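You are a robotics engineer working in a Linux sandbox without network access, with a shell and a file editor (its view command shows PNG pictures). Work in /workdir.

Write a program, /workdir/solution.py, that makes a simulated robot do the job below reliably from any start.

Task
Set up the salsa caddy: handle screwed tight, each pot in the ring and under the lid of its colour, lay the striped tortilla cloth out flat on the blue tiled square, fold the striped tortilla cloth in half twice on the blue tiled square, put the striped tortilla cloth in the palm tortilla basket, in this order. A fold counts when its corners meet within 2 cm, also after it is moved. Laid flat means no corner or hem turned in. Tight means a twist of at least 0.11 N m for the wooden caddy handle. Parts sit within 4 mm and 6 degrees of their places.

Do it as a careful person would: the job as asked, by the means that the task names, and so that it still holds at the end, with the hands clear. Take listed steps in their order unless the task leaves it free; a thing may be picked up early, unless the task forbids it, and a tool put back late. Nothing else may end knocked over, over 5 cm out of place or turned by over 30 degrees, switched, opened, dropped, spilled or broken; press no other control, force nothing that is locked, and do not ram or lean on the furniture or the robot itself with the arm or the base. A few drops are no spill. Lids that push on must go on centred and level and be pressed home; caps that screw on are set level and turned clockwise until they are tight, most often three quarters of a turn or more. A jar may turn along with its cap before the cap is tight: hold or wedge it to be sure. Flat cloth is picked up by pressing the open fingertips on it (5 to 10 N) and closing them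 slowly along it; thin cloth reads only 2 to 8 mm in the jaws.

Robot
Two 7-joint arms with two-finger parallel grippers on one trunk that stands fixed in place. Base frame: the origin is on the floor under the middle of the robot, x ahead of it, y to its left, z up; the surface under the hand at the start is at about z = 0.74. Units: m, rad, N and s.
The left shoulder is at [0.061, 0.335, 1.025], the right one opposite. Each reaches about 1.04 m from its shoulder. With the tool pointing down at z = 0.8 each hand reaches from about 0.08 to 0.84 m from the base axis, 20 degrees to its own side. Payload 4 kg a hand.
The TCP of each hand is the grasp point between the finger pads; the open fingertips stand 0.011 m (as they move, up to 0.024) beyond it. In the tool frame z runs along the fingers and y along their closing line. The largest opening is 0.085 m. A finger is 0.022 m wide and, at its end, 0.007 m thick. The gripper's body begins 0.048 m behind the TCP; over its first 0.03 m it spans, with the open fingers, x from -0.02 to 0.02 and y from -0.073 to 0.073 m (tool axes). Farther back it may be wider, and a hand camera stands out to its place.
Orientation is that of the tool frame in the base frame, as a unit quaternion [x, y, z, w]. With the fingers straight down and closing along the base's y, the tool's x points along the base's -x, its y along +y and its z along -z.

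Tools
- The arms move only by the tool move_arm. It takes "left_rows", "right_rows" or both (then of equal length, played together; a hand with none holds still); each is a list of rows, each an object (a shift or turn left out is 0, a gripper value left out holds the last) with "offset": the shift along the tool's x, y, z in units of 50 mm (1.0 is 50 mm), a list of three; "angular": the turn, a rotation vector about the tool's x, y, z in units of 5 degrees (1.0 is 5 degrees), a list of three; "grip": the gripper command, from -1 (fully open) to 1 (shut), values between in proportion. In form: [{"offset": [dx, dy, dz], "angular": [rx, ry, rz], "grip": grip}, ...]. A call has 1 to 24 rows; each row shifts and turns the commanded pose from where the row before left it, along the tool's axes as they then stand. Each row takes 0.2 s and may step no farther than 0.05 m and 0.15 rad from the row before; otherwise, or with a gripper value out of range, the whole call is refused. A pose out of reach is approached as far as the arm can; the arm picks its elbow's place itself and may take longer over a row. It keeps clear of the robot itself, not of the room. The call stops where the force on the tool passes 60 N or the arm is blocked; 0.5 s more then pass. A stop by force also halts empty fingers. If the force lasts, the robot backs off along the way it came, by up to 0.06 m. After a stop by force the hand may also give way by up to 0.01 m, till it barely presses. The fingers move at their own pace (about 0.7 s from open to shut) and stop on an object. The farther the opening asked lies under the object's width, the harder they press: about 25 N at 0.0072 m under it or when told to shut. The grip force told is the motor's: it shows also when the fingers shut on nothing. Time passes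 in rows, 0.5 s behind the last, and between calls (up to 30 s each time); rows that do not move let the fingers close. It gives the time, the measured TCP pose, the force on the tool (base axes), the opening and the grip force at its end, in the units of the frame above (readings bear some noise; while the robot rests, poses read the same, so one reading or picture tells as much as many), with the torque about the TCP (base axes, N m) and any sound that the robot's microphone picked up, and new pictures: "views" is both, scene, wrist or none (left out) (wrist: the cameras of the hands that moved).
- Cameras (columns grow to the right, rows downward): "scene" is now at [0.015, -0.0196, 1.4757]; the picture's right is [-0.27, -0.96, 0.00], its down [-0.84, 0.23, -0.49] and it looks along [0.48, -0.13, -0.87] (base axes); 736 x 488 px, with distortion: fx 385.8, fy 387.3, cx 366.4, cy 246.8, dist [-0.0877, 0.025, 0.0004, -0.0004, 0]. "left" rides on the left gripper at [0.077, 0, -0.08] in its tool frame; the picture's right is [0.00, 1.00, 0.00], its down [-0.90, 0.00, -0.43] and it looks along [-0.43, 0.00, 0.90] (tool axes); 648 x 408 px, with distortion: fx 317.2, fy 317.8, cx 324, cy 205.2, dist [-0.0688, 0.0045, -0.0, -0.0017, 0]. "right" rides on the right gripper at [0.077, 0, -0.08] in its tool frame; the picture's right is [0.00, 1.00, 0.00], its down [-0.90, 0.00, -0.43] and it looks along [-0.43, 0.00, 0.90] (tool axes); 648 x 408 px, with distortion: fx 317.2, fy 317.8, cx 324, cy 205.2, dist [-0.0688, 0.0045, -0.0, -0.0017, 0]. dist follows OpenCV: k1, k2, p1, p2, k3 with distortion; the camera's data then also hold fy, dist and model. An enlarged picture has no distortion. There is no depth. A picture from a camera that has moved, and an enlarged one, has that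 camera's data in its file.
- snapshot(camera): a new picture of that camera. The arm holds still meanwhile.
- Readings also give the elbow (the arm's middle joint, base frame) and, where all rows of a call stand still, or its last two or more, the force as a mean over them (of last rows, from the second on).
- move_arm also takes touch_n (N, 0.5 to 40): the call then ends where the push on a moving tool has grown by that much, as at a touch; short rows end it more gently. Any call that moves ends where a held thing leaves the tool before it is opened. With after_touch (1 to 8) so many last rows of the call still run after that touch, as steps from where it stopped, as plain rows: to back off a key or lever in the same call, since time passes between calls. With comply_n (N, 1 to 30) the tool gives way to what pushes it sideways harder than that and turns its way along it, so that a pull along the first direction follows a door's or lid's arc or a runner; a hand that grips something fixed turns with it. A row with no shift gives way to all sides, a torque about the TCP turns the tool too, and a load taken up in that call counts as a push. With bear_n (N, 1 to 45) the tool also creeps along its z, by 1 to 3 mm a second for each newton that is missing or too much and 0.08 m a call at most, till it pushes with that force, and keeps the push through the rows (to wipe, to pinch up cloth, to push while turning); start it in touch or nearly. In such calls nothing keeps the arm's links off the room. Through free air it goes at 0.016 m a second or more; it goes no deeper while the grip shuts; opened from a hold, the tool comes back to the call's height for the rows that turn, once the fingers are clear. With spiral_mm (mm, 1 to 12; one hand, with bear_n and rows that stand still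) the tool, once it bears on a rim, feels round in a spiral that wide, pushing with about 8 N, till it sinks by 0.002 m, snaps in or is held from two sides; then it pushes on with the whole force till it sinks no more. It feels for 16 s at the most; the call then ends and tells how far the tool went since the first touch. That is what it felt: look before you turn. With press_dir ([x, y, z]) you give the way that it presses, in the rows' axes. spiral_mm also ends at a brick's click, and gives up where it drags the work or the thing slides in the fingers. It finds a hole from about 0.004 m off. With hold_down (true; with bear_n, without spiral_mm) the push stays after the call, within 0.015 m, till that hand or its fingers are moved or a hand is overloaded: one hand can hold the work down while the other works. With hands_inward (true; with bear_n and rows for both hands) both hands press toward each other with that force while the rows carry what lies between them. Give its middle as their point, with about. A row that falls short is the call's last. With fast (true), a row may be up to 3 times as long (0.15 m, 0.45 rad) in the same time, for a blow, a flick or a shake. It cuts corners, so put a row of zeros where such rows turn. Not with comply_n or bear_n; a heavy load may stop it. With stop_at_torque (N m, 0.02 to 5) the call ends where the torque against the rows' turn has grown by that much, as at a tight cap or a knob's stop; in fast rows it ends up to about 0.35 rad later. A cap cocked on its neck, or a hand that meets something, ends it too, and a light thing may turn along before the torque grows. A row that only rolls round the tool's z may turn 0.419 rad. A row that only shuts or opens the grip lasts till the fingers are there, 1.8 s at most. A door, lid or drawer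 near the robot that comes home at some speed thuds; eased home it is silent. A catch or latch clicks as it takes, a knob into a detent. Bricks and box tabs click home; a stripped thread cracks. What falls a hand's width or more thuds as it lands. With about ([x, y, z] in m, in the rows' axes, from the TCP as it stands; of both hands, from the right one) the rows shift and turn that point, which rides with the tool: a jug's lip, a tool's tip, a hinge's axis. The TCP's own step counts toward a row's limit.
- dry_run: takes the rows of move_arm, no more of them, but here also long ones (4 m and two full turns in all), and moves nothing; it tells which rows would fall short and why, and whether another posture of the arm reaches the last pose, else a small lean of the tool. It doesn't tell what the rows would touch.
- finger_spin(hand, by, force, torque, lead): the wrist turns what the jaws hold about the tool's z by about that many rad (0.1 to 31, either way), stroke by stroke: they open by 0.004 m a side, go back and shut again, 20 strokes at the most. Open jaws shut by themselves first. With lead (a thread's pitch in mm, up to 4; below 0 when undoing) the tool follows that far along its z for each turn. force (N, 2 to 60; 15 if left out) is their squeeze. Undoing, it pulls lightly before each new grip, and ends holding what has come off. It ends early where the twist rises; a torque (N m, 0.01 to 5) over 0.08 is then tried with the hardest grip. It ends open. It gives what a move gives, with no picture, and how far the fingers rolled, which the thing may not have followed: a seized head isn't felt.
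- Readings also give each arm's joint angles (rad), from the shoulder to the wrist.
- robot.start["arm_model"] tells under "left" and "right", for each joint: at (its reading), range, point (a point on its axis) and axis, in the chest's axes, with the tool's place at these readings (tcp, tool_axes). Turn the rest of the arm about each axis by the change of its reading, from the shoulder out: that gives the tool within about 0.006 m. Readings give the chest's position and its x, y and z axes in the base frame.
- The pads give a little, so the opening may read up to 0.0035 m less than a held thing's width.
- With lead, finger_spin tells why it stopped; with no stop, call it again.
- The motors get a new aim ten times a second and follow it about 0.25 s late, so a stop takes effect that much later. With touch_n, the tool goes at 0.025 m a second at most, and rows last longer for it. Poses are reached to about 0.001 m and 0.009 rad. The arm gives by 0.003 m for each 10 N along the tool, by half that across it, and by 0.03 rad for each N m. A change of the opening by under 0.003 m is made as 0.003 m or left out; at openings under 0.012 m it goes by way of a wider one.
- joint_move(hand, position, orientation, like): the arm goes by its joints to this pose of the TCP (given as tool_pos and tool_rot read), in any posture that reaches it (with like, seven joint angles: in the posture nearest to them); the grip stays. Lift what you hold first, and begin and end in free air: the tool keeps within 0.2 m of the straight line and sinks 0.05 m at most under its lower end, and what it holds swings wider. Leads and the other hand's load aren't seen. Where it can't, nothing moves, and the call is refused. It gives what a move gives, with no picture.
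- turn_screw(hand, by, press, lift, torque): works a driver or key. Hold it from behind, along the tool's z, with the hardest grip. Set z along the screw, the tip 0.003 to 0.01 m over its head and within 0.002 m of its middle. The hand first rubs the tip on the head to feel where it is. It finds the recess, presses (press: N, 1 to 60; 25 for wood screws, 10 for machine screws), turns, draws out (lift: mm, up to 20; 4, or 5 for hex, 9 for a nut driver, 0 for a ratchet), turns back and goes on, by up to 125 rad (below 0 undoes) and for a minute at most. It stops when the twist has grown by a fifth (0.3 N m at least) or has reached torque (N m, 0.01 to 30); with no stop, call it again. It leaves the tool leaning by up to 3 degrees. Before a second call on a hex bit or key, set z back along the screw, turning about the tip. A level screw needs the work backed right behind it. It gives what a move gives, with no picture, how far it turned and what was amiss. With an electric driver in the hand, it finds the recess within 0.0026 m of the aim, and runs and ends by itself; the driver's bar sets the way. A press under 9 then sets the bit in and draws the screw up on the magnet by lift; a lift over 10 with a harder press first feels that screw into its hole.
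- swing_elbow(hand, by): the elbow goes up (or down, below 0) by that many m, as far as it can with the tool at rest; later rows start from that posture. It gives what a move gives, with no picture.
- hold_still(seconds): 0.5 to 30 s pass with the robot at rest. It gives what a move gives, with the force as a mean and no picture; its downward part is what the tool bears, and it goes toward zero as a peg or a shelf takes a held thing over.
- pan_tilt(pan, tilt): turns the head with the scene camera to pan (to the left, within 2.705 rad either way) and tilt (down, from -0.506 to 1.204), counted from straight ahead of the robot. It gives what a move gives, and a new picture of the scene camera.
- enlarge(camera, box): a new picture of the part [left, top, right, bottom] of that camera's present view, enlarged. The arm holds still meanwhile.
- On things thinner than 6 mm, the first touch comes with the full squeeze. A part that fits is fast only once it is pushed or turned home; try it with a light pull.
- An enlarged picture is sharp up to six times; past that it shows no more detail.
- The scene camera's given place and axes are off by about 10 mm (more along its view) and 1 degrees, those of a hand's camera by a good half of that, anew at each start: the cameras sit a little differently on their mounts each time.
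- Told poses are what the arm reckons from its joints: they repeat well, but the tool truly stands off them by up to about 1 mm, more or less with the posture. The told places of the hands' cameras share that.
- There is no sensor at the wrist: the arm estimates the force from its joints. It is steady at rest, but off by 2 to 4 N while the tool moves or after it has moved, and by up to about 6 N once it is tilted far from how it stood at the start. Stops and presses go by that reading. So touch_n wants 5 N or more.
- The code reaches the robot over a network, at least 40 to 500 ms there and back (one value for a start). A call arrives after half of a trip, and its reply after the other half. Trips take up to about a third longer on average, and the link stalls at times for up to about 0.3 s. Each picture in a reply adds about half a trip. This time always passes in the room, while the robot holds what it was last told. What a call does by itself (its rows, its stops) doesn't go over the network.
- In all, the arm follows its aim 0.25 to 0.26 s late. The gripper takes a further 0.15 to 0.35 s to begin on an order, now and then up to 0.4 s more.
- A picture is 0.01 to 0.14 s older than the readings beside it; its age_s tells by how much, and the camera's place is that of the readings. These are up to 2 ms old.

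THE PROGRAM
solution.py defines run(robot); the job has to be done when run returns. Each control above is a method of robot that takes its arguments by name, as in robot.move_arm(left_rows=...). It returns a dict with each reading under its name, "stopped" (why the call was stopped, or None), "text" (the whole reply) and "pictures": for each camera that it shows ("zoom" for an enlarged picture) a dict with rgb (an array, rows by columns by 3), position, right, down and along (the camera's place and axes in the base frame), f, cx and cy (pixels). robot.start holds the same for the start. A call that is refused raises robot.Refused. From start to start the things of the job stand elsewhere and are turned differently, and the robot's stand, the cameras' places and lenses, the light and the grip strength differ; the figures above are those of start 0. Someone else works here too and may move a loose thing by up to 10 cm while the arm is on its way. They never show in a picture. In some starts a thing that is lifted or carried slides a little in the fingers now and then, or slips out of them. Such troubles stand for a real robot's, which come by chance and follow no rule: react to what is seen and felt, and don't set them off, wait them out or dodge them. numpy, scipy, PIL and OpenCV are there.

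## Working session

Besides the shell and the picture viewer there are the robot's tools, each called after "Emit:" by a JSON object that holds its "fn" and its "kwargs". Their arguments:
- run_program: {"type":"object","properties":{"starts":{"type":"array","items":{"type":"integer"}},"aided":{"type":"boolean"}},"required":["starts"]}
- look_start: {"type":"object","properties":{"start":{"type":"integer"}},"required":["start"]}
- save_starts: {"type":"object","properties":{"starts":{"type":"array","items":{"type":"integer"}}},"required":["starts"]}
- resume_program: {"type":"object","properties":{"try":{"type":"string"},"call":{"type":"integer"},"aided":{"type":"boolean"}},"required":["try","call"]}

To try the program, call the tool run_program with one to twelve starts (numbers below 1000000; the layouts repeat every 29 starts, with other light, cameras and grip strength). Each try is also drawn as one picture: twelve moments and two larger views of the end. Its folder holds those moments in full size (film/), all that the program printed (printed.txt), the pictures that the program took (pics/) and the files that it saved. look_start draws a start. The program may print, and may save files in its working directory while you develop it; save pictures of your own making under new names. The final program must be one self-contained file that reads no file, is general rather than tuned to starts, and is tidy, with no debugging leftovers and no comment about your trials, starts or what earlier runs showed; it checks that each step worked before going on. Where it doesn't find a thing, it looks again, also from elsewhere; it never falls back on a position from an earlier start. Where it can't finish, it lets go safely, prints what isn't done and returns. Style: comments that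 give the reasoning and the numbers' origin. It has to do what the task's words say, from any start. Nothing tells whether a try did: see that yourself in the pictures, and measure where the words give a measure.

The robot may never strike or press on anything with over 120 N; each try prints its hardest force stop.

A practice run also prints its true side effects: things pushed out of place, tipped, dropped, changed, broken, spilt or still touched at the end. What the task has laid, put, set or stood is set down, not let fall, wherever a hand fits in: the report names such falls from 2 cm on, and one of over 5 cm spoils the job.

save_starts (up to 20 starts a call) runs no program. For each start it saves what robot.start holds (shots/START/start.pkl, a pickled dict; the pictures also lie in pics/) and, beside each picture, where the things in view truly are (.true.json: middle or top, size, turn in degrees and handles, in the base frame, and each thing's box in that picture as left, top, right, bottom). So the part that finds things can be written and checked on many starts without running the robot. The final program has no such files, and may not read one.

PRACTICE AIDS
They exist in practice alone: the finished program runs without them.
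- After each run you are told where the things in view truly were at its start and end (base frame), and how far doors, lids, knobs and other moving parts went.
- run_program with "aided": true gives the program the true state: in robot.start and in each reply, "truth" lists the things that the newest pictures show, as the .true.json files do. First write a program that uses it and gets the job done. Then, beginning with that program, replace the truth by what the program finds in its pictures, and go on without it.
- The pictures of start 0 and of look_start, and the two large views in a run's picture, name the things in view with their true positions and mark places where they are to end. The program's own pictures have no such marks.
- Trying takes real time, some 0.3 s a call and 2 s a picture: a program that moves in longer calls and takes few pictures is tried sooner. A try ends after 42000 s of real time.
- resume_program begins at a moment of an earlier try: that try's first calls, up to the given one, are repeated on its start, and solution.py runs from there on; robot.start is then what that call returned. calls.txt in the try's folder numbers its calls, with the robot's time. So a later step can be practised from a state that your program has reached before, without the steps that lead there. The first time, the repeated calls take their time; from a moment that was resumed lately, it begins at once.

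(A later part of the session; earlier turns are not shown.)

```bash
cd /workdir/dev; cat src/50_sheet.py; python3 seq.py '105*'; python3 seq.py '104*'; python3 seq.py '103*'
```

```text
# ---------------------------------------------------------------- seeing the cloth

CLOTH = 0.295               # side of the cloth, measured as it lies flat
STRIPE_PITCH = CLOTH / 5
BASKET = 0.21               # outer side of the basket, whose corners are rounded by 0.03
BASKET_HEIGHT = 0.04
INSET = 0.032               # from a corner along the hem to a pinch: 2 cm of cloth stay beside the fingers


def fabric(rgb):
    """Masks of what has the cloth's colours, and of its magenta stripes alone. Ratios of the
    colours are used, since shadows leave them much as they are."""
    red, green, blue = np.log(np.moveaxis(cv2.GaussianBlur(rgb, (0, 0), 0.8), -1, 0) + 0.02)
    warmth, pink = red - blue, (red + blue) / 2 - green     # warmth: tiles under -0.2, cloth 0.15, wood 0.58
    striped = (pink > 0.08) & (warmth > 0.12) & (blue > green - 0.05) & (blue - green > 0.6 * pink - 0.15)
    return striped | ((warmth > -0.06) & (warmth < 0.35) & (np.abs(pink) < 0.1)), striped & (pink > 0.35)


def fabric_on_weave(rgb):
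    """The same on a chart of the basket, which tints the cloth. The weave has far less blue than the
    cloth in any light; Otsu's threshold parts the two."""
    stripes = fabric(rgb)[1]
    red, _, blue = np.moveaxis(cv2.GaussianBlur(rgb, (0, 0), 0.8), -1, 0)
    share = np.uint8(255 * blue / (red + blue + 0.01))
    least, _ = cv2.threshold(share[~grown(stripes, 2)], 0, 1, cv2.THRESH_OTSU)
    return grown(stripes, 1) | (share > least), stripes


def ramp(value, bad, good):
    """A mark that goes from 0 at `bad` to 1 at `good`."""
    return np.clip((value - bad) / (good - bad), 0, 1)


class Block:
    """Something that stands on the table: a box with rounded corners, or a cylinder.
    Of a hollow one only the wall is in the way."""

    def __init__(self, frame, width, radius, height, hollow=False):
        self.frame, self.radius, self.height, self.hollow = frame, radius, height, hollow
        self.straight = width / 2 - radius

    def outside(self, points):
        """How far points lie outside its outline; below 0 within."""
        past = np.abs(self.frame.local(points)) - self.straight
        return np.linalg.norm(np.maximum(past, 0), axis=-1) + np.minimum(past.max(axis=-1), 0) - self.radius

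    def clearance(self, balls):
        """The least gap to any of the balls (x, y, z, radius)."""
        beside = np.abs(self.outside(balls)) if self.hollow else np.maximum(self.outside(balls), 0)
        return np.min(np.hypot(beside, np.maximum(balls[:, 2] - TABLE - self.height, 0)) - balls[:, 3])

    def silhouette(self, view, chart, height):
        """1 where it covers a chart that is drawn at that height."""
        rim = self.frame.world(np.sign(OUTWARD) * self.straight + OUTWARD * self.radius)
        rays = np.concatenate([above(rim, 0.005), above(rim, self.height)]) - view.pos
        points = view.pos + rays * (TABLE + height - view.pos[2]) / rays[:, 2:]
        hull = cv2.convexHull(np.int32(chart.index(points)[:, ::-1] * 16))
        return cv2.fillConvexPoly(np.zeros(chart.xy.shape[:2], np.float32), hull, 1, shift=4)


def basket_at(frame):
    return Block(frame, BASKET, 0.03, BASKET_HEIGHT, hollow=True)


def find_basket(view, near):
    """The basket within 0.13 m of `near`: its opening, as a step up in yellow, is matched at every turn."""
    chart, small = (Chart(Frame(near), (-half, half), (-half, half), 0.002) for half in (0.289, 0.159))
    red, green, blue = np.log(np.moveaxis(cv2.GaussianBlur(view.draw(chart, BASKET_HEIGHT)[0], (0, 0), 1), -1, 0) + 0.01)
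    yellow = np.clip(2 * green - red - blue, 0.12, 0.45)        # wood 0.1 to 0.25, the weave 0.3 and more
    found = []
    for yaw in np.radians(np.arange(-44, 46, 2)):
        basket = basket_at(Frame(near, yaw))
        # The outer walls count for neither side, since they take on the colour of what they face.
        within, around = (area * (1 - cv2.GaussianBlur(area, (0, 0), 4)) for area in
                          (np.float32(basket.outside(small.xy) < -0.004), 1 - basket.silhouette(view, small, BASKET_HEIGHT)))
        _, best, _, place = cv2.minMaxLoc(cv2.matchTemplate(yellow, within / within.sum() - around / around.sum(), cv2.TM_CCORR))
        found.append((best, Frame(chart.point(place[::-1]) - small.origin, yaw)))
    contrast, frame = max(found, key=lambda entry: entry[0])
    note("basket", contrast, frame.centre, frame.yaw)
    return basket_at(frame) if contrast > 0.08 else None


def find_board(view, square):
    """The purple prep board right of the square, in a list that is empty if it is not seen."""
    chart = Chart(square, (-0.22, 0.1), (-0.5, -0.1), 0.002)
    rgb, seen = view.draw(chart, BOARD)
    red, green, blue = np.moveaxis(cv2.GaussianBlur(rgb, (0, 0), 1), -1, 0)
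    purple = main_blob(opened(seen & (np.minimum(red, blue) > 1.07 * green), 6))
    return [Block(*bounding_box(chart.xy[purple]), 0, BOARD)] if purple.any() else []


def find_stripes(view, chart, height):
    """Points of the largest cluster of the cloth's stripes. Nothing else in the room is magenta,
    whereas the floor beyond the table's edge has much the cloth's hue."""
    rgb, seen = view.draw(chart, height)
    stripes = opened(fabric(rgb)[1] & seen, 1)
    points = chart.xy[stripes & main_blob(grown(stripes, round(0.04 / chart.cell)), stripes)]
    return points if len(points) * chart.cell ** 2 > 3e-4 else None


class Tip:
    """A corner of the cloth's outline, with the directions of the two edges that leave it."""

    def __init__(self, sheet, index):
        self.index, self.point = index, sheet.along(index)
        self.edges = unit([sheet.along(index + 45 * way) - sheet.along(index + 6 * way) for way in (1, -1)])
        self.inward = unit(self.edges.sum(axis=0))
        self.angle = np.arccos(np.clip(self.edges[0] @ self.edges[1], -1, 1))
        # A true corner of the cloth is square, and has one stripe, which runs along one of its edges.
        # That stripe is 11 mm wide, and begins 18 mm from one hem and 30 mm from the opposite one.
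        steps = np.arange(0.006, 0.056, 0.002)
        patch = self.point + steps[:, None, None] * self.edges[0] + steps[:, None] * self.edges[1]
        stripes = sheet.chart.read(sheet.stripes, patch)
        band = (steps > 0.013) & (steps < 0.047)
        match = max(ndimage.maximum_filter1d(side[band], 5, axis=0).mean(axis=1).max() - 4 * side[~band].mean()
                    for side in (stripes, stripes.T))
        self.true = ramp(match, 0.4, 0.9) * ramp(abs(self.angle - np.pi / 2), 0.65, 0.25)


class Sheet:
    """The cloth as one view shows it on a chart. What the `hidden` blocks cover is left out,
    since the caddy's stone and its white pot have the cloth's hue."""

    def __init__(self, view, chart, hidden=(), height=0.003, masks=fabric):
        self.chart = chart
        rgb, seen = view.draw(chart, height)
        for block in hidden:
            seen &= block.silhouette(view, chart, height) == 0
        mask, stripes = masks(rgb)
        mask = main_blob(opened(closed(mask & seen, 1), round(0.004 / chart.cell)), stripes)
        self.mask = ndimage.binary_fill_holes(mask)
        self.stripes = stripes & self.mask
        if self.stripes.sum() * chart.cell ** 2 < 2e-4:
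            raise Trouble("the cloth was not seen")
        self.open = self.mask.sum() * (chart.cell / CLOTH) ** 2     # the share of it that lies open
        self.centre = chart.xy[self.mask].mean(axis=0)
        self.depth = ndimage.distance_transform_edt(self.mask) * chart.cell
        edge = ndimage.gaussian_filter1d(chart.point(outline(self.mask)), 1.5, axis=0, mode="wrap")
        length = np.concatenate([[0], np.cumsum(np.linalg.norm(np.diff(edge, axis=0), axis=1))])
        self.edge = np.stack([np.interp(np.arange(0, length[-1], 0.001), length, values) for values in edge.T], axis=1)

    def along(self, millimetres):
        """Points of the outline, which runs anticlockwise."""
        return self.edge[millimetres % len(self.edge)]

    def tips(self):
        ahead, behind = (np.roll(self.edge, shift, axis=0) - self.edge for shift in (-25, 25))
        angle = np.angle((behind @ [1, 1j]) / (ahead @ [1, 1j])) % (2 * np.pi)
        sharpest = (angle == ndimage.minimum_filter1d(angle, 45, mode="wrap")) & (angle < 2.65)
        return [Tip(self, index) for index in np.flatnonzero(sharpest)]

    def hem(self):
        """How much each point of the outline looks like a hem: stripes run along a hem or square
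        to it, while a chance fold cuts them at any angle. Angles times four make the two alike."""
        down, across = np.gradient(cv2.GaussianBlur(np.float32(self.stripes), (0, 0), 1.5))
        slope = (down + 1j * across) * np.exp(1j * self.chart.frame.yaw) * (self.depth > 0.006)
        grain, weight = (ndimage.gaussian_filter(layer, 0.015 / self.chart.cell)
                         for layer in (slope ** 4, np.abs(slope) ** 4))
        grain /= weight + 1e-7
        tangent = unit(np.roll(self.edge, -12, axis=0) - np.roll(self.edge, 12, axis=0)) @ [1, 1j]
        rows, cols = np.round(self.chart.index(self.edge)).astype(int).T
        return np.real(grain[rows, cols] / tangent ** 4)

    def corners(self):
        """Where straight lines fitted to four sides meet: far left, near left, near right, far right."""
        frame, size = bounding_box(self.edge, self.chart.frame.yaw)
        local = frame.local(self.edge)
        side = np.argmin(np.hstack([size / 2 - local, size / 2 + local]), axis=1)
        lines = []
        for number in range(4):
            dx, dy, x, y = cv2.fitLine(np.float32(self.edge[side == number] * 1000), cv2.DIST_L1, 0, 0.01, 0.001)[:, 0]
            lines.append(np.cross([x / 1000, y / 1000, 1], [dx, dy, 0]))
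        meets = np.cross(lines, np.roll(lines, -1, axis=0))
        return meets[:, :2] / (meets[:, 2:] + 1e-9)

    @property
    def sides(self):
        """Lengths of the left, near, right and far side."""
        return np.linalg.norm(self.corners - np.roll(self.corners, -1, axis=0), axis=1)

    def ends(self):
        """The points of the outline that lie nearest to the corners."""
        return self.edge[np.linalg.norm(self.corners[:, None] - self.edge, axis=-1).argmin(axis=1)]

    @property
    def blunt(self):
        """How far the outline stays short of each corner: 0.004 at a whole one, more at one turned in."""
        return np.linalg.norm(self.corners - self.ends, axis=1)

    @property
    def straight(self):
        """How well the stripes keep to straight lines at their true spacing: 0.94 if they do, less
        by 0.08 if they stray by 4 mm."""
        across = toward(np.radians(np.arange(0, 180, 0.5)))
        return np.abs(np.exp(2j * np.pi / STRIPE_PITCH * self.chart.xy[self.stripes] @ across).mean(axis=0)).max()

    def pinch_place(self, tip, along, inset):
        """The place nearest to a tip at which jaws that close across `along` stand well within the
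        outline. A hem that gets into the jaws is squeezed into a lasting curl."""
        near, inset = tip.point, inset + 0.006 * (1 - tip.true)
        cells = self.chart.xy[self.mask & (np.linalg.norm(self.chart.xy - near, axis=-1) < 0.075)]
        margins = Frame((0, 0), heading(along)).world([(x, y) for x in (-0.011, 0.011) for y in (-0.03, 0.03)]
                                                      + [(-inset, 0), (inset, 0)])
        outside = (1 - self.chart.read(self.mask, cells[:, None] + margins)).sum(axis=1)
        return cells[np.argmin(np.linalg.norm(cells - near, axis=1) + 0.02 * outside)]

    def handholds(self, inset):
        """Pairs of places to hang the cloth up by, each with a mark and the direction in which the
        rest of the cloth lies. Best is a whole hem with its two corners. Hung by part of a hem, the
        cloth comes down with the next hem in the open, and two corners are neighbours two times in three."""
        for first, second in itertools.permutations(self.tips, 2):
            length = (second.index - first.index) % len(self.edge)
            chord = dist(first.point, second.point)
            if not 0.115 < chord < 1.1 * CLOTH:
                continue
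            hem = ramp(np.roll(self.hem, -first.index)[12:length - 12].mean(), 0.0, 0.75)
            hem *= ramp(chord * 1000 / length, 0.8, 0.94)
            mark = max(hem, 0.3) * min(chord / CLOTH, 1) + 0.25 * (first.true + second.true)
            along = second.point - first.point
            if hem > 0.3 or first.index < second.index:
                places = [self.pinch_place(tip, along, inset) for tip in (first, second)]
                yield mark, places, toward(heading(along) + np.pi / 2) if hem > 0.3 else unit(self.centre - np.mean(places, axis=0))


105_start208 CADDY@656 | 1:0.03 | 2:0.24 H0.5- sF230 | 3:0.42 H1.2+ sT175 | 4:0.66 H1.2- sT177 | 5:0.90 S1:46 | 6:0.90 S3:31 | 7:0.92 S0:19 | 8:0.94 S2:17 | 9:0.94 S4:14 | 10:0.95 H1.5+ | 11:0.91 S2:38 | 12:0.94 S0:25 | 13:0.93 S4:14 | 14:0.98 fold_first | 15:0.53 [cloth: the corners do not meet after a fold] | 16:0.52 H1.5- | 17:0.49 H1.2+ [a pinch got no cloth] | 18:0.49 H0.9- | 19:0.45 H0.9+ | 20:0.51 H1.2- | 21:0.56 H1.3- | 22:0.60 H1.3- | 23:0.60 H1.2- | 24:0.59 H1.5- | 25:0.61 H1.3+ sT210 | 26:0.90 S0:39 | 27:0.93 S1:31 | 28:0.97 I1:10 | 29:0.05 | 30:0.32 H0.5+ sT208 | 31:0.52 H1.1- | 32:0.77 H1.3+ [TimeoutError] END 343
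105_start209 [place: the red lid did not go into its seat] [place: the red lid did not go into its seat] CADDY@729 | 1:- | 2:0.29 H0.4+ [a pinch got no cloth] | 3:0.27 H0.4- sT211 | 4:0.85 S2:56x S1:34 | 5:0.85 S2:56x S3:26 | 6:0.96 S0:24 | 7:0.96 S2:18 | 8:0.98 fold_first | 9:0.50 fold_second | 10:0.28 [cloth: the corners do not meet after a fold] | 11:0.28 H0.5+ sT124 | 12:0.27 H0.5- [a pinch got no cloth] | 13:0.29 H0.5+ sF231 | 14:0.34 H0.5+ sF232 | 15:0.34 H0.8- sT90 | 16:0.35 H1.0+ sF230 | 17:0.63 H1.1- sF231 | 18:0.92 S3:27 | 19:0.95 S0:16 | 20:0.96 S2:17 | 21:0.97 fold_first | 22:0.50 fold_second | 23:0.25 put_away | 24:0.26 [cloth: the cloth is not seen folded in the basket] | 25:0.07 | 26:0.32 H0.6- sF231 | 27:0.53 H1.1+ sT181 | 28:0.79 S2:64 | 29:0.82 S3:39x S1:27x S0:16 | 30:0.84 S3:41x S1:20 | 31:0.86 S3:38 | 32:0.88 S4:14 | 33:0.90 H1.4+ H1.1+ sT213 | 34:0.88 S2:62x S0:23 | 35:0.91 S2:40 | 36:0.91 S1:14 | 37:0.91 S4:14 | 38:0.89 H1.4+ [TimeoutError] END 367
105_start210 CADDY@667 | 1:- | 2:0.27 H0.6- sT125 | 3:0.32 H0.6+ sT184 | 4:0.69 H0.9- sT146 | 5:0.80 S1:74 | 6:0.82 S3:39 | 7:0.82 S0:15 | 8:0.83 S4:14 | 9:0.79 H1.5- | 10:0.82 S2:69 | 11:0.91 S3:23 | 12:0.95 S0:18 | 13:0.97 S4:14 | 14:0.98 fold_first | 15:0.50 fold_second | 16:0.26 put_away | 17:0.26 DONE END 8
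105_start211 CADDY@657 | 1:0.05 | 2:0.27 H0.3- sT205 | 3:0.43 H1.0- | 4:0.92 S0:27 | 5:0.96 S2:15 | 6:0.96 fold_first | 7:0.50 fold_second | 8:0.27 [cloth: the corners do not meet after a fold] | 9:0.27 H1.0+ sT82 | 10:0.26 H0.7- H0.3+ [a pinch got no cloth] | 11:0.26 H0.5+ sT117 | 12:0.62 H0.8- sT161 | 13:0.73 H1.5+ | 14:0.95 H1.5+ | 15:0.98 fold_first | 16:0.50 fold_second | 17:0.26 [cloth: the corners do not meet after a fold] | 18:0.26 H1.0- sT77 | 19:0.49 H1.6+ | 20:0.53 H1.2+ | 21:0.57 H1.2+ | 22:0.95 S0:30 | 23:0.95 S1:30 | 24:0.96 I1:17 [TimeoutError] END 416
105_start212 CADDY@527 | 1:0.03 | 2:0.25 H0.3+ sT152 | 3:0.38 H1.0- sT139 | 4:0.68 H1.5+ | 5:0.95 S2:20 | 6:0.97 I3:10 | 7:0.93 S3:17x S1:16 | 8:0.96 fold_first | 9:0.50 fold_second | 10:0.27 [cloth: the corners do not meet after a fold] | 11:0.27 H0.7- sT89 | 12:0.50 H1.2+ | 13:0.45 H1.4- [a pinch got no cloth] | 14:0.44 H1.3+ | 15:0.50 H1.7- sF230 | 16:0.45 H1.5+ sF230 | 17:0.78 S1:68 | 18:0.87 S0:38 | 19:0.89 S2:33 | 20:0.94 S3:16 | 21:0.96 I1:9 [cloth: stopped in row 6 (right hand): the arm was blocked; t] | 22:0.36 H1.2- sT140 | 23:0.68 H1.5+ | 24:0.98 S1:16 | 25:0.99 fold_first | 26:0.51 fold_secondx | 27:0.49 fold_second | 28:0.36 [cloth: the corners do not meet after a fold] | 29:0.36 H0.7- sF231 | 30:0.41 H0.7- sT192 | 31:0.59 H1.1- sT171 | 32:0.73 H1.4+ | 33:0.94 S1:23 | 34:0.97 S4:14 | 35:0.99 fold_first | 36:0.50 [TimeoutError] END 248
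105_start213 CADDY@656 | 1:- | 2:0.35 H0.6- sT171 | 3:0.78 H0.8+ sT211 | 4:0.72 H1.4- | 5:0.96 S0:25 | 6:0.98 S2:14x fold_first | 7:0.50 fold_second | 8:0.26 [cloth: the corners do not meet after a fold] | 9:0.26 H0.6+ sT102 | 10:0.22 H0.4- sT94 | 11:0.29 H0.6+ sT83 | 12:0.48 H1.2+ | 13:0.55 H1.0- sT182 | 14:0.89 H1.4+ | 15:0.94 S0:28x S1:15 | 16:0.97 S4:14 | 17:0.99 fold_first | 18:0.51 fold_second | 19:0.26 [cloth: the corners do not meet after a fold] | 20:0.26 H0.2- sT90 | 21:0.61 H0.6+ sT152 | 22:0.86 H1.1+ | 23:0.97 I2:9 | 24:0.88 S2:37x S1:31 | 25:0.97 S0:29 | 26:0.97 S4:14 | 27:0.99 S3:20 | 28:0.98 fold_first | 29:0.50 fold_second | 30:0.26 [cloth: the corners do not meet after a fold] | 31:0.26 H1.0+ sT81 | 32:0.24 H0.7+ H0.4- sT109 [TimeoutError] END 153
105_start214 CADDY@554 | 1:- | 2:0.29 H0.7- sT78 | 3:0.68 H1.4- | 4:0.76 H1.5+ | 5:0.79 S1:74 | 6:0.91 S2:30 | 7:0.96 S4:14 | 8:0.98 fold_first | 9:0.50 fold_second | 10:0.26 put_away | 11:0.25 DONE END 9
105_start227 [place: the green pot was not seen] [place: stopped in row 4 (right hand): the force on the tool ] [place: the red lid is no longer where it was seen] CADDY@769 | 1:- | 2:0.29 H0.4+ sF230 | 3:0.52 H1.3- sF231 | 4:0.81 S0:58 | 5:0.86 S3:44 | 6:0.93 S1:25x S2:24 | 7:0.95 S1:18 | 8:0.96 I1:19 | 9:0.91 H1.5+ | 10:0.95 S2:22 | 11:0.98 S0:18x S4:14 | 12:0.99 I0:9 | 13:0.92 S0:26x S3:17 | 14:0.97 S1:16 | 15:0.98 fold_first | 16:0.50 [cloth: the corners do not meet after a fold] | 17:0.50 H1.5- | 18:0.99 fold_first | 19:0.51 fold_second | 20:0.28 [cloth: the corners do not meet after a fold] | 21:0.28 H1.0+ sT78 | 22:0.34 H0.6- sT195 | 23:0.38 H0.7- sT206 | 24:0.40 H1.4+ | 25:0.95 S0:28x S1:21 | 26:0.96 I1:9x S2:18 | 27:0.97 S0:21x fold_first [TimeoutError] END 304
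105_start230 [place: the white lid is no longer where it was seen] CADDY@623 | 1:- | 2:0.42 H0.4- sT213 | 3:0.73 H1.1- sT162 | 4:0.81 S1:70 | 5:0.83 S0:36 | 6:0.86 S3:40 | 7:0.87 S2:22x S4:14 | 8:0.85 S2:20x H1.5+ [a pinch got no cloth] | 9:0.83 S1:65x S3:40 | 10:0.85 S1:65x S2:43x H1.5+ H1.0+ sT204 | 11:0.99 fold_first | 12:0.50 fold_second | 13:0.26 put_away | 14:0.29 [cloth: the cloth is not seen folded in the basket] | 15:0.09 | 16:0.32 H0.9- sT91 | 17:0.49 H1.1+ | 18:0.66 H1.2- H0.9- sT201 | 19:0.94 S0:23 | 20:0.95 S2:17x S1:17 | 21:0.99 S4:14 | 22:0.99 H1.5+ | 23:1.00 fold_first | 24:0.50 fold_second | 25:0.27 [cloth: the corners do not meet after a fold] | 26:0.27 H1.1- sT76 | 27:0.49 H1.5+ | 28:0.42 H1.4- | 29:0.47 H1.5+ [TimeoutError] END 386
105_start231 CADDY@683 | 1:0.05 | 2:0.23 H0.2- H0.2+ H0.2+ H0.2+ H0.2+ H0.2- H0.2+ T | 3:0.30 H0.6- sF231 | 4:0.43 H0.8+ sT209 | 5:0.82 S1:69 | 6:0.84 S3:27 | 7:0.86 S2:32 | 8:0.91 S0:27 | 9:0.95 H1.5+ | 10:0.99 fold_first | 11:0.51 [cloth: the corners do not meet after a fold] | 12:0.51 H1.5- | 13:0.99 fold_first | 14:0.52 [cloth: the corners do not meet after a fold] | 15:0.52 H1.2- | 16:0.53 H1.4- | 17:0.90 S0:43 | 18:0.94 S2:30 | 19:0.98 I3:10 | 20:0.14 [there is no room for a hand at the cloth] | 21:0.14 [there is no room for a hand at the cloth] | 22:0.14 [there is no room for a hand at the cloth] | 23:0.14 [there is no room for a hand at the cloth] | 24:0.14 [there is no room for a hand at the cloth] | 25:0.14 [there is no room for a hand at the cloth] | 26:0.14 [there is no room for a hand at the cloth] | 27:0.14 | 28:0.37 H0.6+ sT149 | 29:0.61 H1.4- sT214 | 30:0.90 S2:44 | 31:0.89 S0:30 | 32:0.92 S4:14 | 33:0.94 H1.2+ | 34:0.99 I0:10 | 35:0.68 H1.6+ | 36:0.96 I1:13 | 37:0.30 H0.5- [a pinch got no cloth] | 38:0.33 H0.6+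 [TimeoutError] END 255
105_start259 CADDY@575 | 1:- | 2:0.29 H0.4+ [the cloth slipped out of the fingers] | 3:0.34 H0.3+ sF230 | 4:0.45 H0.9- sT115 | 5:0.68 H1.5+ | 6:0.93 S1:35 | 7:0.94 S0:24 | 8:0.94 S2:18x S4:14 | 9:0.97 I1:18 [cloth: stopped in row 6 (right hand): the arm was blocked; t] | 10:0.34 H0.7- sF230 | 11:0.32 H0.5+ sT189 | 12:0.35 H0.9- | 13:0.46 H0.6+ sT173 | 14:0.66 H1.1+ [a pinch got no cloth] | 15:0.67 H1.1- sT196 | 16:0.85 S0:51 | 17:0.91 S2:37x S1:31 | 18:0.93 S2:31x S3:27x H1.2+ H1.2+ | 19:0.92 S1:38 | 20:0.90 S0:26 | 21:0.94 S2:28x S3:19x H1.2+ | 22:0.96 I2:10 | 23:0.87 S2:44x S1:23 | 24:0.93 S2:22x S3:15x S0:14 | 25:0.95 H1.4- | 26:0.97 I1:12 [cloth: stopped in row 6 (right hand): the arm was blocked; t] | 27:0.32 H0.8- sF231 | 28:0.45 H1.1+ sT200 | 29:0.93 S2:31x S3:28x S1:26 | 30:0.94 S2:28x S3:27x S0:22 | 31:0.95 S2:29x S3:24x S4:14 | 32:0.96 I2:17 [cloth: stopped in row 4 (right hand): the arm was blocked; t] | 33:0.11 T [TimeoutError] END 314
105_start260 CADDY@610 | 1:0.05 | 2:0.24 H0.2- sT106 | 3:0.24 H0.4+ sT150 | 4:0.84 S0:69 | 5:0.80 S1:41 | 6:0.86 S3:31 | 7:0.89 S4:14 | 8:0.85 H1.5+ | 9:0.84 S1:46 | 10:0.94 S0:22 | 11:0.95 S4:14 | 12:0.98 fold_first | 13:0.49 [cloth: the corners do not meet after a fold] | 14:0.49 H1.3- | 15:0.50 H1.3- | 16:0.52 H1.1- | 17:0.57 H1.3- | 18:0.59 H1.2- | 19:0.61 H1.1- | 20:0.97 S3:15 | 21:0.97 S4:14 | 22:0.98 fold_first | 23:0.49 [cloth: the corners do not meet after a fold] | 24:0.49 H1.4- | 25:0.49 H1.3- | 26:0.57 H1.3- | 27:0.56 H1.4- | 28:0.59 H1.2- [a pinch got no cloth] | 29:0.55 H1.5- | 30:0.92 S2:44x S0:25 | 31:0.95 S2:28x S3:19 | 32:0.96 I0:12 [cloth: stopped in row 5 (left hand): the arm was blocked; th] | 33:0.09 | 34:0.37 H0.4- [TimeoutError] END 296
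104_start198 [mount_handle: the green pot was not seen] [mount_handle: the green pot was not seen] [mount_handle: the green pot was not seen] [mount_handle: the green pot was not seen] [Not done: handle, red pot, green pot, white pot, red lid, gr] DONE END 162
104_start199 CADDY@630 | 1:- | 2:0.31 H0.7- sT206 | 3:0.91 H1.5+ | 4:0.98 S4:14 | 5:0.99 fold_first | 6:0.50 fold_second | 7:0.26 put_awayx | 8:0.26 put_away | 9:0.26 [cloth: the cloth is not seen folded in the basket] | 10:0.05 | 11:0.39 H1.0- sT140 | 12:0.74 H1.4+ sT213 | 13:0.98 S1:21 | 14:0.98 H1.5+ | 15:0.98 fold_first | 16:0.50 fold_second | 17:0.28 [cloth: the corners do not meet after a fold] | 18:0.28 H0.6+ [a pinch got no cloth] | 19:0.26 H0.6+ sT86 | 20:0.25 H0.4+ H0.4- sT153 | 21:0.28 H0.9+ sF230 | 22:0.33 H0.5- | 23:0.44 H1.1+ sT206 [TimeoutError] END 401
104_start200 CADDY@659 | 1:- | 2:0.28 H0.4+ H0.4+ H0.4- sF230 | 3:0.43 H0.8+ sF230 | 4:0.93 S2:21 | 5:0.96 S0:15 | 6:0.97 S1:15 | 7:0.98 fold_first | 8:0.50 [cloth: the corners do not meet after a fold] | 9:0.50 H1.5- | 10:0.44 H1.1- | 11:0.47 H1.2- | 12:0.96 S2:23x S4:14 | 13:0.98 fold_first | 14:0.50 fold_second | 15:0.26 put_awayx | 16:0.26 put_away | 17:0.25 DONE END 33
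104_start201 CADDY@588 | 1:- | 2:0.38 H0.6- sT137 | 3:0.70 H1.4+ sF230 | 4:0.95 S1:18 | 5:0.97 S4:14x S4:14 | 6:0.98 fold_first | 7:0.50 fold_second | 8:0.27 [cloth: the corners do not meet after a fold] | 9:0.27 H1.0- sT80 | 10:0.49 H1.3+ | 11:0.43 H1.4- | 12:0.45 H1.3- | 13:0.47 H1.0- | 14:0.49 H1.4+ sF226 | 15:0.83 S2:59x S0:55 [a pose was out of reach] | 16:0.83 S2:59x S3:17x S4:14 | 17:0.83 S2:46x S3:16x H1.4+ H1.3- sT168 | 18:0.90 S3:40x S1:34 | 19:0.91 S3:42x S4:14 | 20:0.93 S3:35x H1.4+ H1.3+ [a pose was out of reach] | 21:0.93 S3:35x S1:19 | 22:0.93 S3:37x S4:14x S4:14 | 23:0.88 S3:32x H1.3- sT198 | 24:0.93 S3:34x S1:16 | 25:0.93 S3:34x H1.5+ [a pose was out of reach] | 26:0.93 S3:35x S1:15 | 27:0.93 S3:34x H1.6+ [a pose was out of reach] | 28:0.93 S3:35x H1.6+ [a pose was out of reach] | 29:0.93 S3:35x H1.5- | 30:0.94 S3:31x S4:14x S4:14 | 31:0.92 S3:31x H1.3+ H1.2- [TimeoutError] END 380
104_start202 [place: the white lid is not seen in its place] CADDY@735 | 1:0.05 | 2:0.27 H0.5+ H0.5+ H0.4- sT138 | 3:0.37 H1.0+ sT210 | 4:0.73 H1.5- sT212 | 5:0.95 S3:39 | 6:0.98 fold_first | 7:0.50 fold_second | 8:0.26 put_away | 9:0.25 DONE END 51
104_start203 [place: stopped in row 9 (right hand): the held thing left th] CADDY@637 | 1:- | 2:0.28 H0.3- sT202 | 3:0.57 H1.0+ sT206 | 4:0.76 H1.1+ sT206 | 5:0.84 S1:57 | 6:0.90 S0:29 | 7:0.96 S4:14 | 8:0.96 fold_first | 9:0.48 fold_second | 10:0.26 [cloth: the corners do not meet after a fold] | 11:0.26 H0.9- sT86 | 12:0.33 H1.0+ sT165 | 13:0.42 H0.6+ sT148 | 14:0.47 H0.6+ sT178 | 15:0.48 H0.9+ sT195 | 16:0.45 H0.8+ H0.7- sT189 | 17:0.61 H1.1+ sT187 | 18:0.90 H1.1- | 19:0.78 S0:76 | 20:0.86 S2:50 [a pose was out of reach] [cloth: a pose was out of reach] [do: a pose was out of reach] [cloth: a pose was out of reach] [do: a pose was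 out of reach] [cloth: a pose was out of reach] [do: a pose was out of reach] [cloth: a pose was out of reach] [do: a pose was out of reach] [Not done: cloth] END 399
104_start204 [place: the green lid is no longer where it was seen] CADDY@666 | 1:0.02 | 2:0.29 H0.6- sT108 | 3:0.45 H1.1+ sF229 | 4:0.76 H1.1- | 5:0.91 H1.4+ | 6:0.97 H1.4+ | 7:0.98 H1.5+ | 8:0.98 H1.4+ | 9:0.98 H1.4+ | 10:0.94 S0:42x S2:28 | 11:0.94 S0:38 | 12:0.94 S3:14 | 13:0.97 S1:15 | 14:0.98 S4:14 | 15:0.98 fold_first | 16:0.51 fold_second | 17:0.26 [cloth: the cloth slipped out of the fingers] | 18:0.20 H0.3+ sT85 | 19:0.33 H0.8- sF230 | 20:0.39 H1.0- | 21:0.40 H1.1- | 22:0.42 H1.2- | 23:0.38 H0.9- [TimeoutError] END 321
104_start205 CADDY@551 | 1:- | 2:0.27 H0.3+ sT171 | 3:0.69 H1.2- sT211 | 4:0.95 S3:20 | 5:0.96 S2:24 | 6:0.97 S0:16 | 7:0.98 S4:14 | 8:0.99 fold_first | 9:0.49 [cloth: the corners do not meet after a fold] | 10:0.49 H1.2- | 11:0.97 S2:21 | 12:0.98 S0:14 | 13:0.98 fold_first | 14:0.50 fold_second | 15:0.26 put_away | 16:0.29 [cloth: the cloth is not seen folded in the basket] | 17:0.07 | 18:0.37 H0.6- sT115 | 19:0.57 H0.8+ sT187 | 20:0.78 S0:71x S3:35 | 21:0.83 H1.1+ sF227 | 22:0.95 S2:31 | 23:0.97 S1:15 | 24:0.97 H1.5+ | 25:0.98 S1:17 | 26:0.99 H1.6+ | 27:0.99 S1:16 | 28:0.99 S2:16x H1.4+ | 29:0.98 S1:17 | 30:0.99 H1.6+ | 31:0.98 S2:16x S1:14 | 32:0.98 S2:20x H1.4+ | 33:0.98 S1:18 | 34:0.99 S0:14 | 35:0.99 H1.9+ | 36:0.93 S0:43 | 37:0.96 S3:29x S2:23 | 38:0.96 S1:19 | 39:0.96 H1.5+ [TimeoutError] END 386
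104_start206 [mount_handle: the red lid was not seen] [place: the white lid did not go into its seat] CADDY@774 | 1:- | 2:0.33 H0.7- sF230 | 3:0.41 H0.8+ sT174 | 4:0.82 S1:74 | 5:0.88 S2:23 | 6:0.90 S0:27 | 7:0.93 S4:14 | 8:0.95 H1.5+ | 9:0.97 H1.5+ | 10:0.98 S1:23 | 11:0.99 S2:14 | 12:0.99 H1.5+ | 13:1.00 S0:15 | 14:1.00 S1:15 | 15:1.00 H1.5+ | 16:0.99 S1:14 | 17:1.00 H1.4+ | 18:0.97 S2:19 | 19:0.98 S4:14 | 20:1.00 fold_first | 21:0.51 fold_second | 22:0.27 [cloth: the corners do not meet after a fold] | 23:0.27 H0.8- sT93 | 24:0.51 H1.4+ | 25:0.41 H1.2- | 26:0.44 H0.8+ sT189 | 27:0.83 S3:56 | 28:0.87 S1:40 | 29:0.88 S4:14 | 30:0.88 H1.5+ | 31:0.85 S2:50 | 32:0.88 S0:41 | 33:0.88 S4:14 [TimeoutError] END 380
104_start207 CADDY@597 | 1:- | 2:0.32 H0.6+ sT180 | 3:0.57 H1.1- sT178 | 4:0.87 S2:41x S1:36 | 5:0.95 S2:24x S3:22 | 6:0.98 S4:14 | 7:0.99 fold_first | 8:0.50 fold_second | 9:0.31 [cloth: the corners do not meet after a fold] | 10:0.31 H0.5- sT177 | 11:0.41 H0.7+ sF231 | 12:0.41 H0.8- sT179 | 13:0.86 S0:51 | 14:0.91 S2:33x S1:24 | 15:0.96 S2:24 | 16:0.96 S3:16 | 17:0.98 fold_first | 18:0.48 [cloth: the corners do not meet after a fold] | 19:0.48 H1.4- | 20:0.94 S2:28x S1:16 | 21:0.96 S2:22x S4:14 | 22:0.99 fold_first | 23:0.50 [cloth: the corners do not meet after a fold] | 24:0.50 H1.3- | 25:0.52 H1.3- | 26:0.54 H1.3- | 27:0.57 H1.3- | 28:0.58 H1.3- | 29:0.58 H1.2+ [a pinch got no cloth] | 30:0.56 H1.5- | 31:0.59 H1.2+ sF230 | 32:0.86 S0:49 | 33:0.89 S2:29 [TimeoutError] END 411
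104_start217 [place: the white lid did not go into its seat] [place: the red lid did not go into its seat] CADDY@870 | 1:0.02 | 2:0.26 H0.3+ sT159 | 3:0.44 H0.8- sT103 | 4:0.63 H1.4+ | 5:0.97 S1:26 | 6:0.97 S2:20 | 7:0.98 S0:17 | 8:0.99 S4:14 | 9:0.94 H1.4+ | 10:0.98 S0:15 | 11:0.99 S4:14 | 12:0.99 fold_first | 13:0.50 fold_second | 14:0.26 put_away | 15:0.27 [cloth: the cloth is not seen folded in the basket] | 16:0.08 | 17:0.21 H0.3+ H0.3+ H0.2+ H0.2- sT163 | 18:0.26 H0.3+ sT190 | 19:0.55 H1.1- sT186 | 20:0.79 S3:95 | 21:0.88 S0:54 | 22:0.86 S1:25 | 23:0.92 S2:15 | 24:0.97 S4:14 | 25:0.99 H1.5+ | 26:0.98 S0:21 | 27:0.98 H1.6+ | 28:0.96 S1:22 | 29:0.98 S2:15x S4:14 | 30:0.99 H1.5+ | 31:0.99 S1:15 | 32:0.99 S2:16 | 33:1.00 H1.7+ [TimeoutError] END 377
104_start219 CADDY@601 | 1:- | 2:0.38 H0.5- sT112 | 3:0.56 H0.9+ sT138 | 4:0.81 H1.4+ | 5:0.98 S0:17 | 6:0.99 fold_first | 7:0.50 fold_second | 8:0.27 [cloth: the corners do not meet after a fold] | 9:0.27 H0.5+ sT83 | 10:0.30 H0.5- sF229 | 11:0.45 H1.4+ sF228 | 12:0.96 S1:23 | 13:0.98 fold_first | 14:0.50 fold_second | 15:0.26 put_away | 16:0.27 [cloth: the cloth is not seen folded in the basket] | 17:0.09 | 18:0.39 H0.9- sT113 | 19:0.84 H1.3+ sT214 | 20:0.97 S0:19 | 21:0.97 S3:15 | 22:0.98 S1:15 | 23:0.98 S2:14 | 24:0.99 fold_first | 25:0.51 fold_second | 26:0.26 put_away | 27:0.26 [cloth: the cloth is not seen folded in the basket] | 28:0.01 [TimeoutError] END 217
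103_start130 | 1:0.98 S5:14x S5:14 | 2:0.97 waited shaken tilted level F1 | 3:0.49 F2 | 4:0.26 F3 | 5:0.08 | 6:0.28 END 73
```

```bash
cd /workdir/dev; cat pk.py; timeout 100 python3 pk.py '10[45]*'; timeout 100 python3 pb.py '10[45]*'; timeout 100 python3 pb.py '09*'
```

```text
"""put-away: corners before, after pinch, hanging, after (packet order bottom..top)"""
import sys,glob,re,numpy as np
gap=lambda c:np.linalg.norm(c[:,None,:2]-c[:,:2],axis=2).max()
for g in sys.argv[1:]:
  for run in sorted(glob.glob('/workdir/runs/'+g)):
    prev=None;pk=[];b=[]
    for l in open(run+'/out.txt').read().split('\n'):
        if l.startswith('NOTE lifted'): pin=[round(x*1e3,1) for x in eval(re.search(r'\[.*?\]',l).group(0))]
        if l.startswith('NOTE pinch'): pp=re.sub(r'0\.00(\d)(\d?)',r'\1.\2',l[11:]).replace(',','')
        if l.startswith('PEEK'): pk.append(np.array(eval(l[5:])))
        if 'bear_n' in l: b.append(re.findall(r'F=(\[.*?\])',l))
        if l.startswith('NOTE look'):
            m=re.search(r'([\d.]+) (\[\[.*\]\])',l)
            if not m: continue
            c=np.array(eval(m.group(2)))
            if prev is not None and len(pk)==2 and gap(prev)<45 and c[:,1].mean()>220:
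                o=np.argsort(prev[:,2]); f=lambda c:' '.join('(%d,%d,%d)'%tuple(p) for p in c[o])
                print(run[14:].replace('_start',':'),'%d->%d'%(gap(prev),gap(c)),pp,pin,'F',b[-2][0],b[-1][0],'\n    pinch',f(pk[0]-prev),' hang',f(pk[1]-np.r_[pk[1][o[0],:2],0]))
            prev=c;pk=[];b=[]
104:199 10->23 [4. 4.4] [7.5 5.8] [3.2, 3.2] F [-1.0, 0.4, 8.2] [1.4, -1.5, 8.3] 
    pinch (4,2,0) (3,2,0) (3,3,0) (4,2,0)  hang (0,0,57) (-1,-1,57) (-15,-19,56) (-30,-2,81)
104:200 10->32 [3.5 3.2] [40.6 9.5] [3.2, 3.2] F [1.0, 0.1, 7.9] [2.4, -4.1, 8.9] 
    pinch (2,1,0) (2,1,0) (1,-3,0) (6,-1,0)  hang (0,0,62) (21,-3,65) (0,1,65) (-16,16,82)
104:202 7->50 [3.7 2.8] [26.7 26.6] [3.2, 2.8] F [-3.5, 2.4, 7.5] [1.8, -0.2, 7.7] 
    pinch (1,1,0) (1,1,0) (2,2,0) (7,7,-1)  hang (0,0,63) (-5,12,63) (-21,5,67) (-23,8,66)
104:205 11->48 [3.7 4.1] [2.9 2.9] [2.0, 3.7] F [2.3, 2.6, 7.9] [2.2, 1.5, 7.6] 
    pinch (-4,-5,0) (-5,-5,0) (-5,-5,0) (8,0,2)  hang (0,0,43) (8,2,47) (-3,2,43) (-19,25,87)
104:217 9->43 [5.3 4.] [4.4 5.3] [2.0, 3.5] F [2.1, 1.3, 7.5] [1.0, 0.1, 8.3] 
    pinch (0,1,0) (0,1,0) (2,0,-1) (0,0,-1)  hang (0,0,43) (-22,-1,51) (-13,23,78) (-26,8,48)
104:219 7->62 [8. 2.7] [17.0 30.7] [1.7, 2.3] F [-1.1, 0.5, 9.0] [2.5, -0.5, 8.3] 
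    pinch (-1,1,0) (0,0,0) (25,17,-2) (0,1,0)  hang (0,0,51) (-4,10,48) (8,31,107) (-14,6,51)
104:219 15->24 [3.6 6.3] [4.7 7.2] [3.6, 2.7] F [-1.3, 0.6, 7.7] [-0.8, -1.4, 8.4] 
    pinch (-1,-4,0) (-1,-4,0) (-1,-3,0) (2,-5,0)  hang (0,0,60) (-4,-6,61) (-13,-1,60) (-11,1,87)
105:209 4->19 [3.5 4.] [7.3 8.3] [3.2, 3.5] F [-0.7, 1.4, 7.5] [2.6, -1.6, 8.1] 
    pinch (3,2,0) (4,3,0) (4,3,5) (16,7,-1)  hang (0,0,59) (1,1,59) (-21,0,63) (-22,1,85)
105:210 7->7 [4. 3.6] [28.7 11.8] [2.3, 3.2] F [-3.5, 1.4, 7.7] [-2.0, 0.0, 9.6] 
    pinch (-1,-3,0) (-1,-3,0) (-1,-3,0) (-1,-3,1)  hang (0,0,53) (-1,1,47) (-2,-3,51) (-9,7,58)
105:214 7->4 [3.1 2.4] [36.8 36.6] [3.1, 2.4] F [-2.1, 1.1, 8.7] [1.9, 0.3, 9.1] 
    pinch (4,2,0) (5,2,0) (5,2,0) (5,2,-1)  hang (0,0,57) (1,2,57) (-10,-2,60) (-15,0,62)
105:230 15->100 [2.4 4.] [5.7 6.6] [2.0, 3.6] F [0.1, 2.4, 8.0] [3.7, 2.4, 7.5] 
    pinch (0,0,0) (-1,0,0) (0,1,2) (4,1,0)  hang (0,0,31) (-40,96,61) (-7,-11,35) (-55,100,68)
104_start199 look 9  10 ->  23 [3.2, 3.2] [0.004, 0.0044] [7.5, 5.8] 
      sides [154 153 143 143 ] blunt [10 3 6 4 ] (0,0,1) (-5,0,2) (-6,-8,3) (-2,-5,5) -> (0,0,6) (0,4,7) (-5,-19,11) (12,-8,10)
104_start200 look 17  10 ->  32 [3.2, 3.2] [0.0035, 0.0032] [40.6, 9.5] 
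      sides [148 148 149 145 ] blunt [1 5 5 4 ] (0,0,1) (6,5,1) (-2,-1,2) (4,3,9) -> (0,0,15) (-1,-11,6) (-1,11,11) (18,15,11)
104_start202 look 9   7 ->  50 [3.2, 2.8] [0.0037, 0.0028] [26.7, 26.6] 
      sides [152 149 151 143 ] blunt [2 3 4 3 ] (0,0,1) (-7,1,2) (-5,-3,7) (-6,0,9) -> (0,0,18) (-45,12,6) (-47,4,8) (-50,5,8)
104_start205 look 16  11 ->  48 [2.0, 3.7] [0.0037, 0.0041] [2.9, 2.9] 
      sides [150 147 152 143 ] blunt [2 3 5 6 ] (0,0,1) (7,6,1) (0,5,3) (11,3,15) -> (0,0,6) (3,4,6) (-1,5,7) (36,32,19)
104_start217 look 15   9 ->  43 [2.0, 3.5] [0.0053, 0.004] [4.4, 5.3] 
      sides [147 151 152 143 ] blunt [1 5 6 4 ] (0,0,1) (1,-4,8) (8,2,9) (0,1,11) -> (0,0,6) (6,-2,19) (36,25,6) (5,7,24)
104_start219 look 16   7 ->  62 [1.7, 2.3] [0.008, 0.0027] [17.0, 30.7] 
      sides [153 150 154 145 ] blunt [4 3 4 4 ] (0,0,1) (-7,3,2) (-2,5,3) (-5,3,3) -> (0,0,8) (-3,11,9) (43,45,6) (-2,9,10)
104_start219 look 27  15 ->  24 [3.6, 2.7] [0.0036, 0.0063] [4.7, 7.2] 
      sides [151 156 154 141 ] blunt [2 9 8 2 ] (0,0,1) (-3,-5,1) (-4,1,2) (9,4,2) -> (0,0,6) (0,-4,6) (-2,4,9) (19,12,6)
105_start209 look 24   4 ->  19 [3.2, 3.5] [0.0035, 0.004] [7.3, 8.3] 
      sides [148 146 150 142 ] blunt [3 2 5 2 ] (0,0,1) (2,1,1) (1,2,3) (4,2,4) -> (0,0,6) (2,1,6) (3,3,15) (18,7,8)
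105_start210 look 17   7 ->   7 [2.3, 3.2] [0.004, 0.0036] [28.7, 11.8] 
      sides [153 147 152 146 ] blunt [3 3 4 4 ] (0,0,1) (-5,0,1) (-6,-4,2) (-6,-2,6) -> (0,0,6) (-5,-1,6) (-5,-5,7) (-4,0,13)
105_start214 look 11   7 ->   4 [3.1, 2.4] [0.0031, 0.0024] [36.8, 36.6] 
      sides [154 147 152 144 ] blunt [3 3 6 3 ] (0,0,1) (6,3,1) (1,-3,7) (1,-1,9) -> (0,0,7) (0,1,6) (0,-3,11) (-1,-2,14)
105_start230 look 14  15 -> 100 [2.0, 3.6] [0.0024, 0.004] [5.7, 6.6] 
      sides [152 149 154 143 ] blunt [2 6 7 3 ] (0,0,1) (10,8,1) (-3,-1,3) (2,1,3) -> (0,0,18) (39,87,6) (-1,-5,18) (39,80,7)
091_start130 look 4  22 ->  39 [6.5, 8.2] [0.0082, 0.0085] [38.9, 23.4] 
      sides [154 152 153 142 ] blunt [ 6 11 8 4 ] (0,0,1) (22,2,1) (1,-6,7) (14,6,9) -> (0,0,6) (9,-8,6) (3,-6,15) (30,23,8)
092_start130 look 5   7 ->   9 [2.7, 2.4] [0.0027, 0.0082] [44.3, 21.2] 
      sides [152 151 153 141 ] blunt [2 4 7 4 ] (0,0,1) (-7,1,2) (-6,2,3) (-7,1,10) -> (0,0,6) (-2,7,6) (-1,1,9) (-2,-2,15)
093_start186 look 9  10 ->  28 [3.2, 3.8] [0.0032, 0.0045] [7.9, 10.5] 
      sides [153 152 148 140 ] blunt [3 9 4 3 ] (0,0,1) (-1,-7,1) (-8,-6,2) (-6,-2,8) -> (0,0,6) (-2,-5,6) (-4,-9,9) (0,-28,15)
093_start193 look 11   5 ->   9 [3.6, 1.9] [0.0041, 0.0036] [8.6, 6.7] 
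      sides [150 147 151 145 ] blunt [1 3 6 2 ] (0,0,1) (0,2,4) (-3,0,4) (-2,-3,4) -> (0,0,7) (0,1,10) (0,-5,10) (-2,-8,9)
093_start194 look 14  18 ->  44 [2.9, 1.9] [0.0029, 0.0019] [18.6, 15.7] 
      sides [156 152 149 142 ] blunt [2 8 3 2 ] (0,0,1) (16,6,3) (1,-4,9) (4,0,13) -> (0,0,6) (-3,-22,6) (6,6,12) (26,12,15)
093_start197 look 10   8 ->  23 [2.9, 2.9] [0.0048, 0.0029] [5.6, 19.2] 
      sides [154 145 148 144 ] blunt [4 4 4 5 ] (0,0,1) (3,-3,1) (-5,-3,8) (-2,0,8) -> (0,0,6) (0,-3,6) (0,-7,17) (13,12,9)
```

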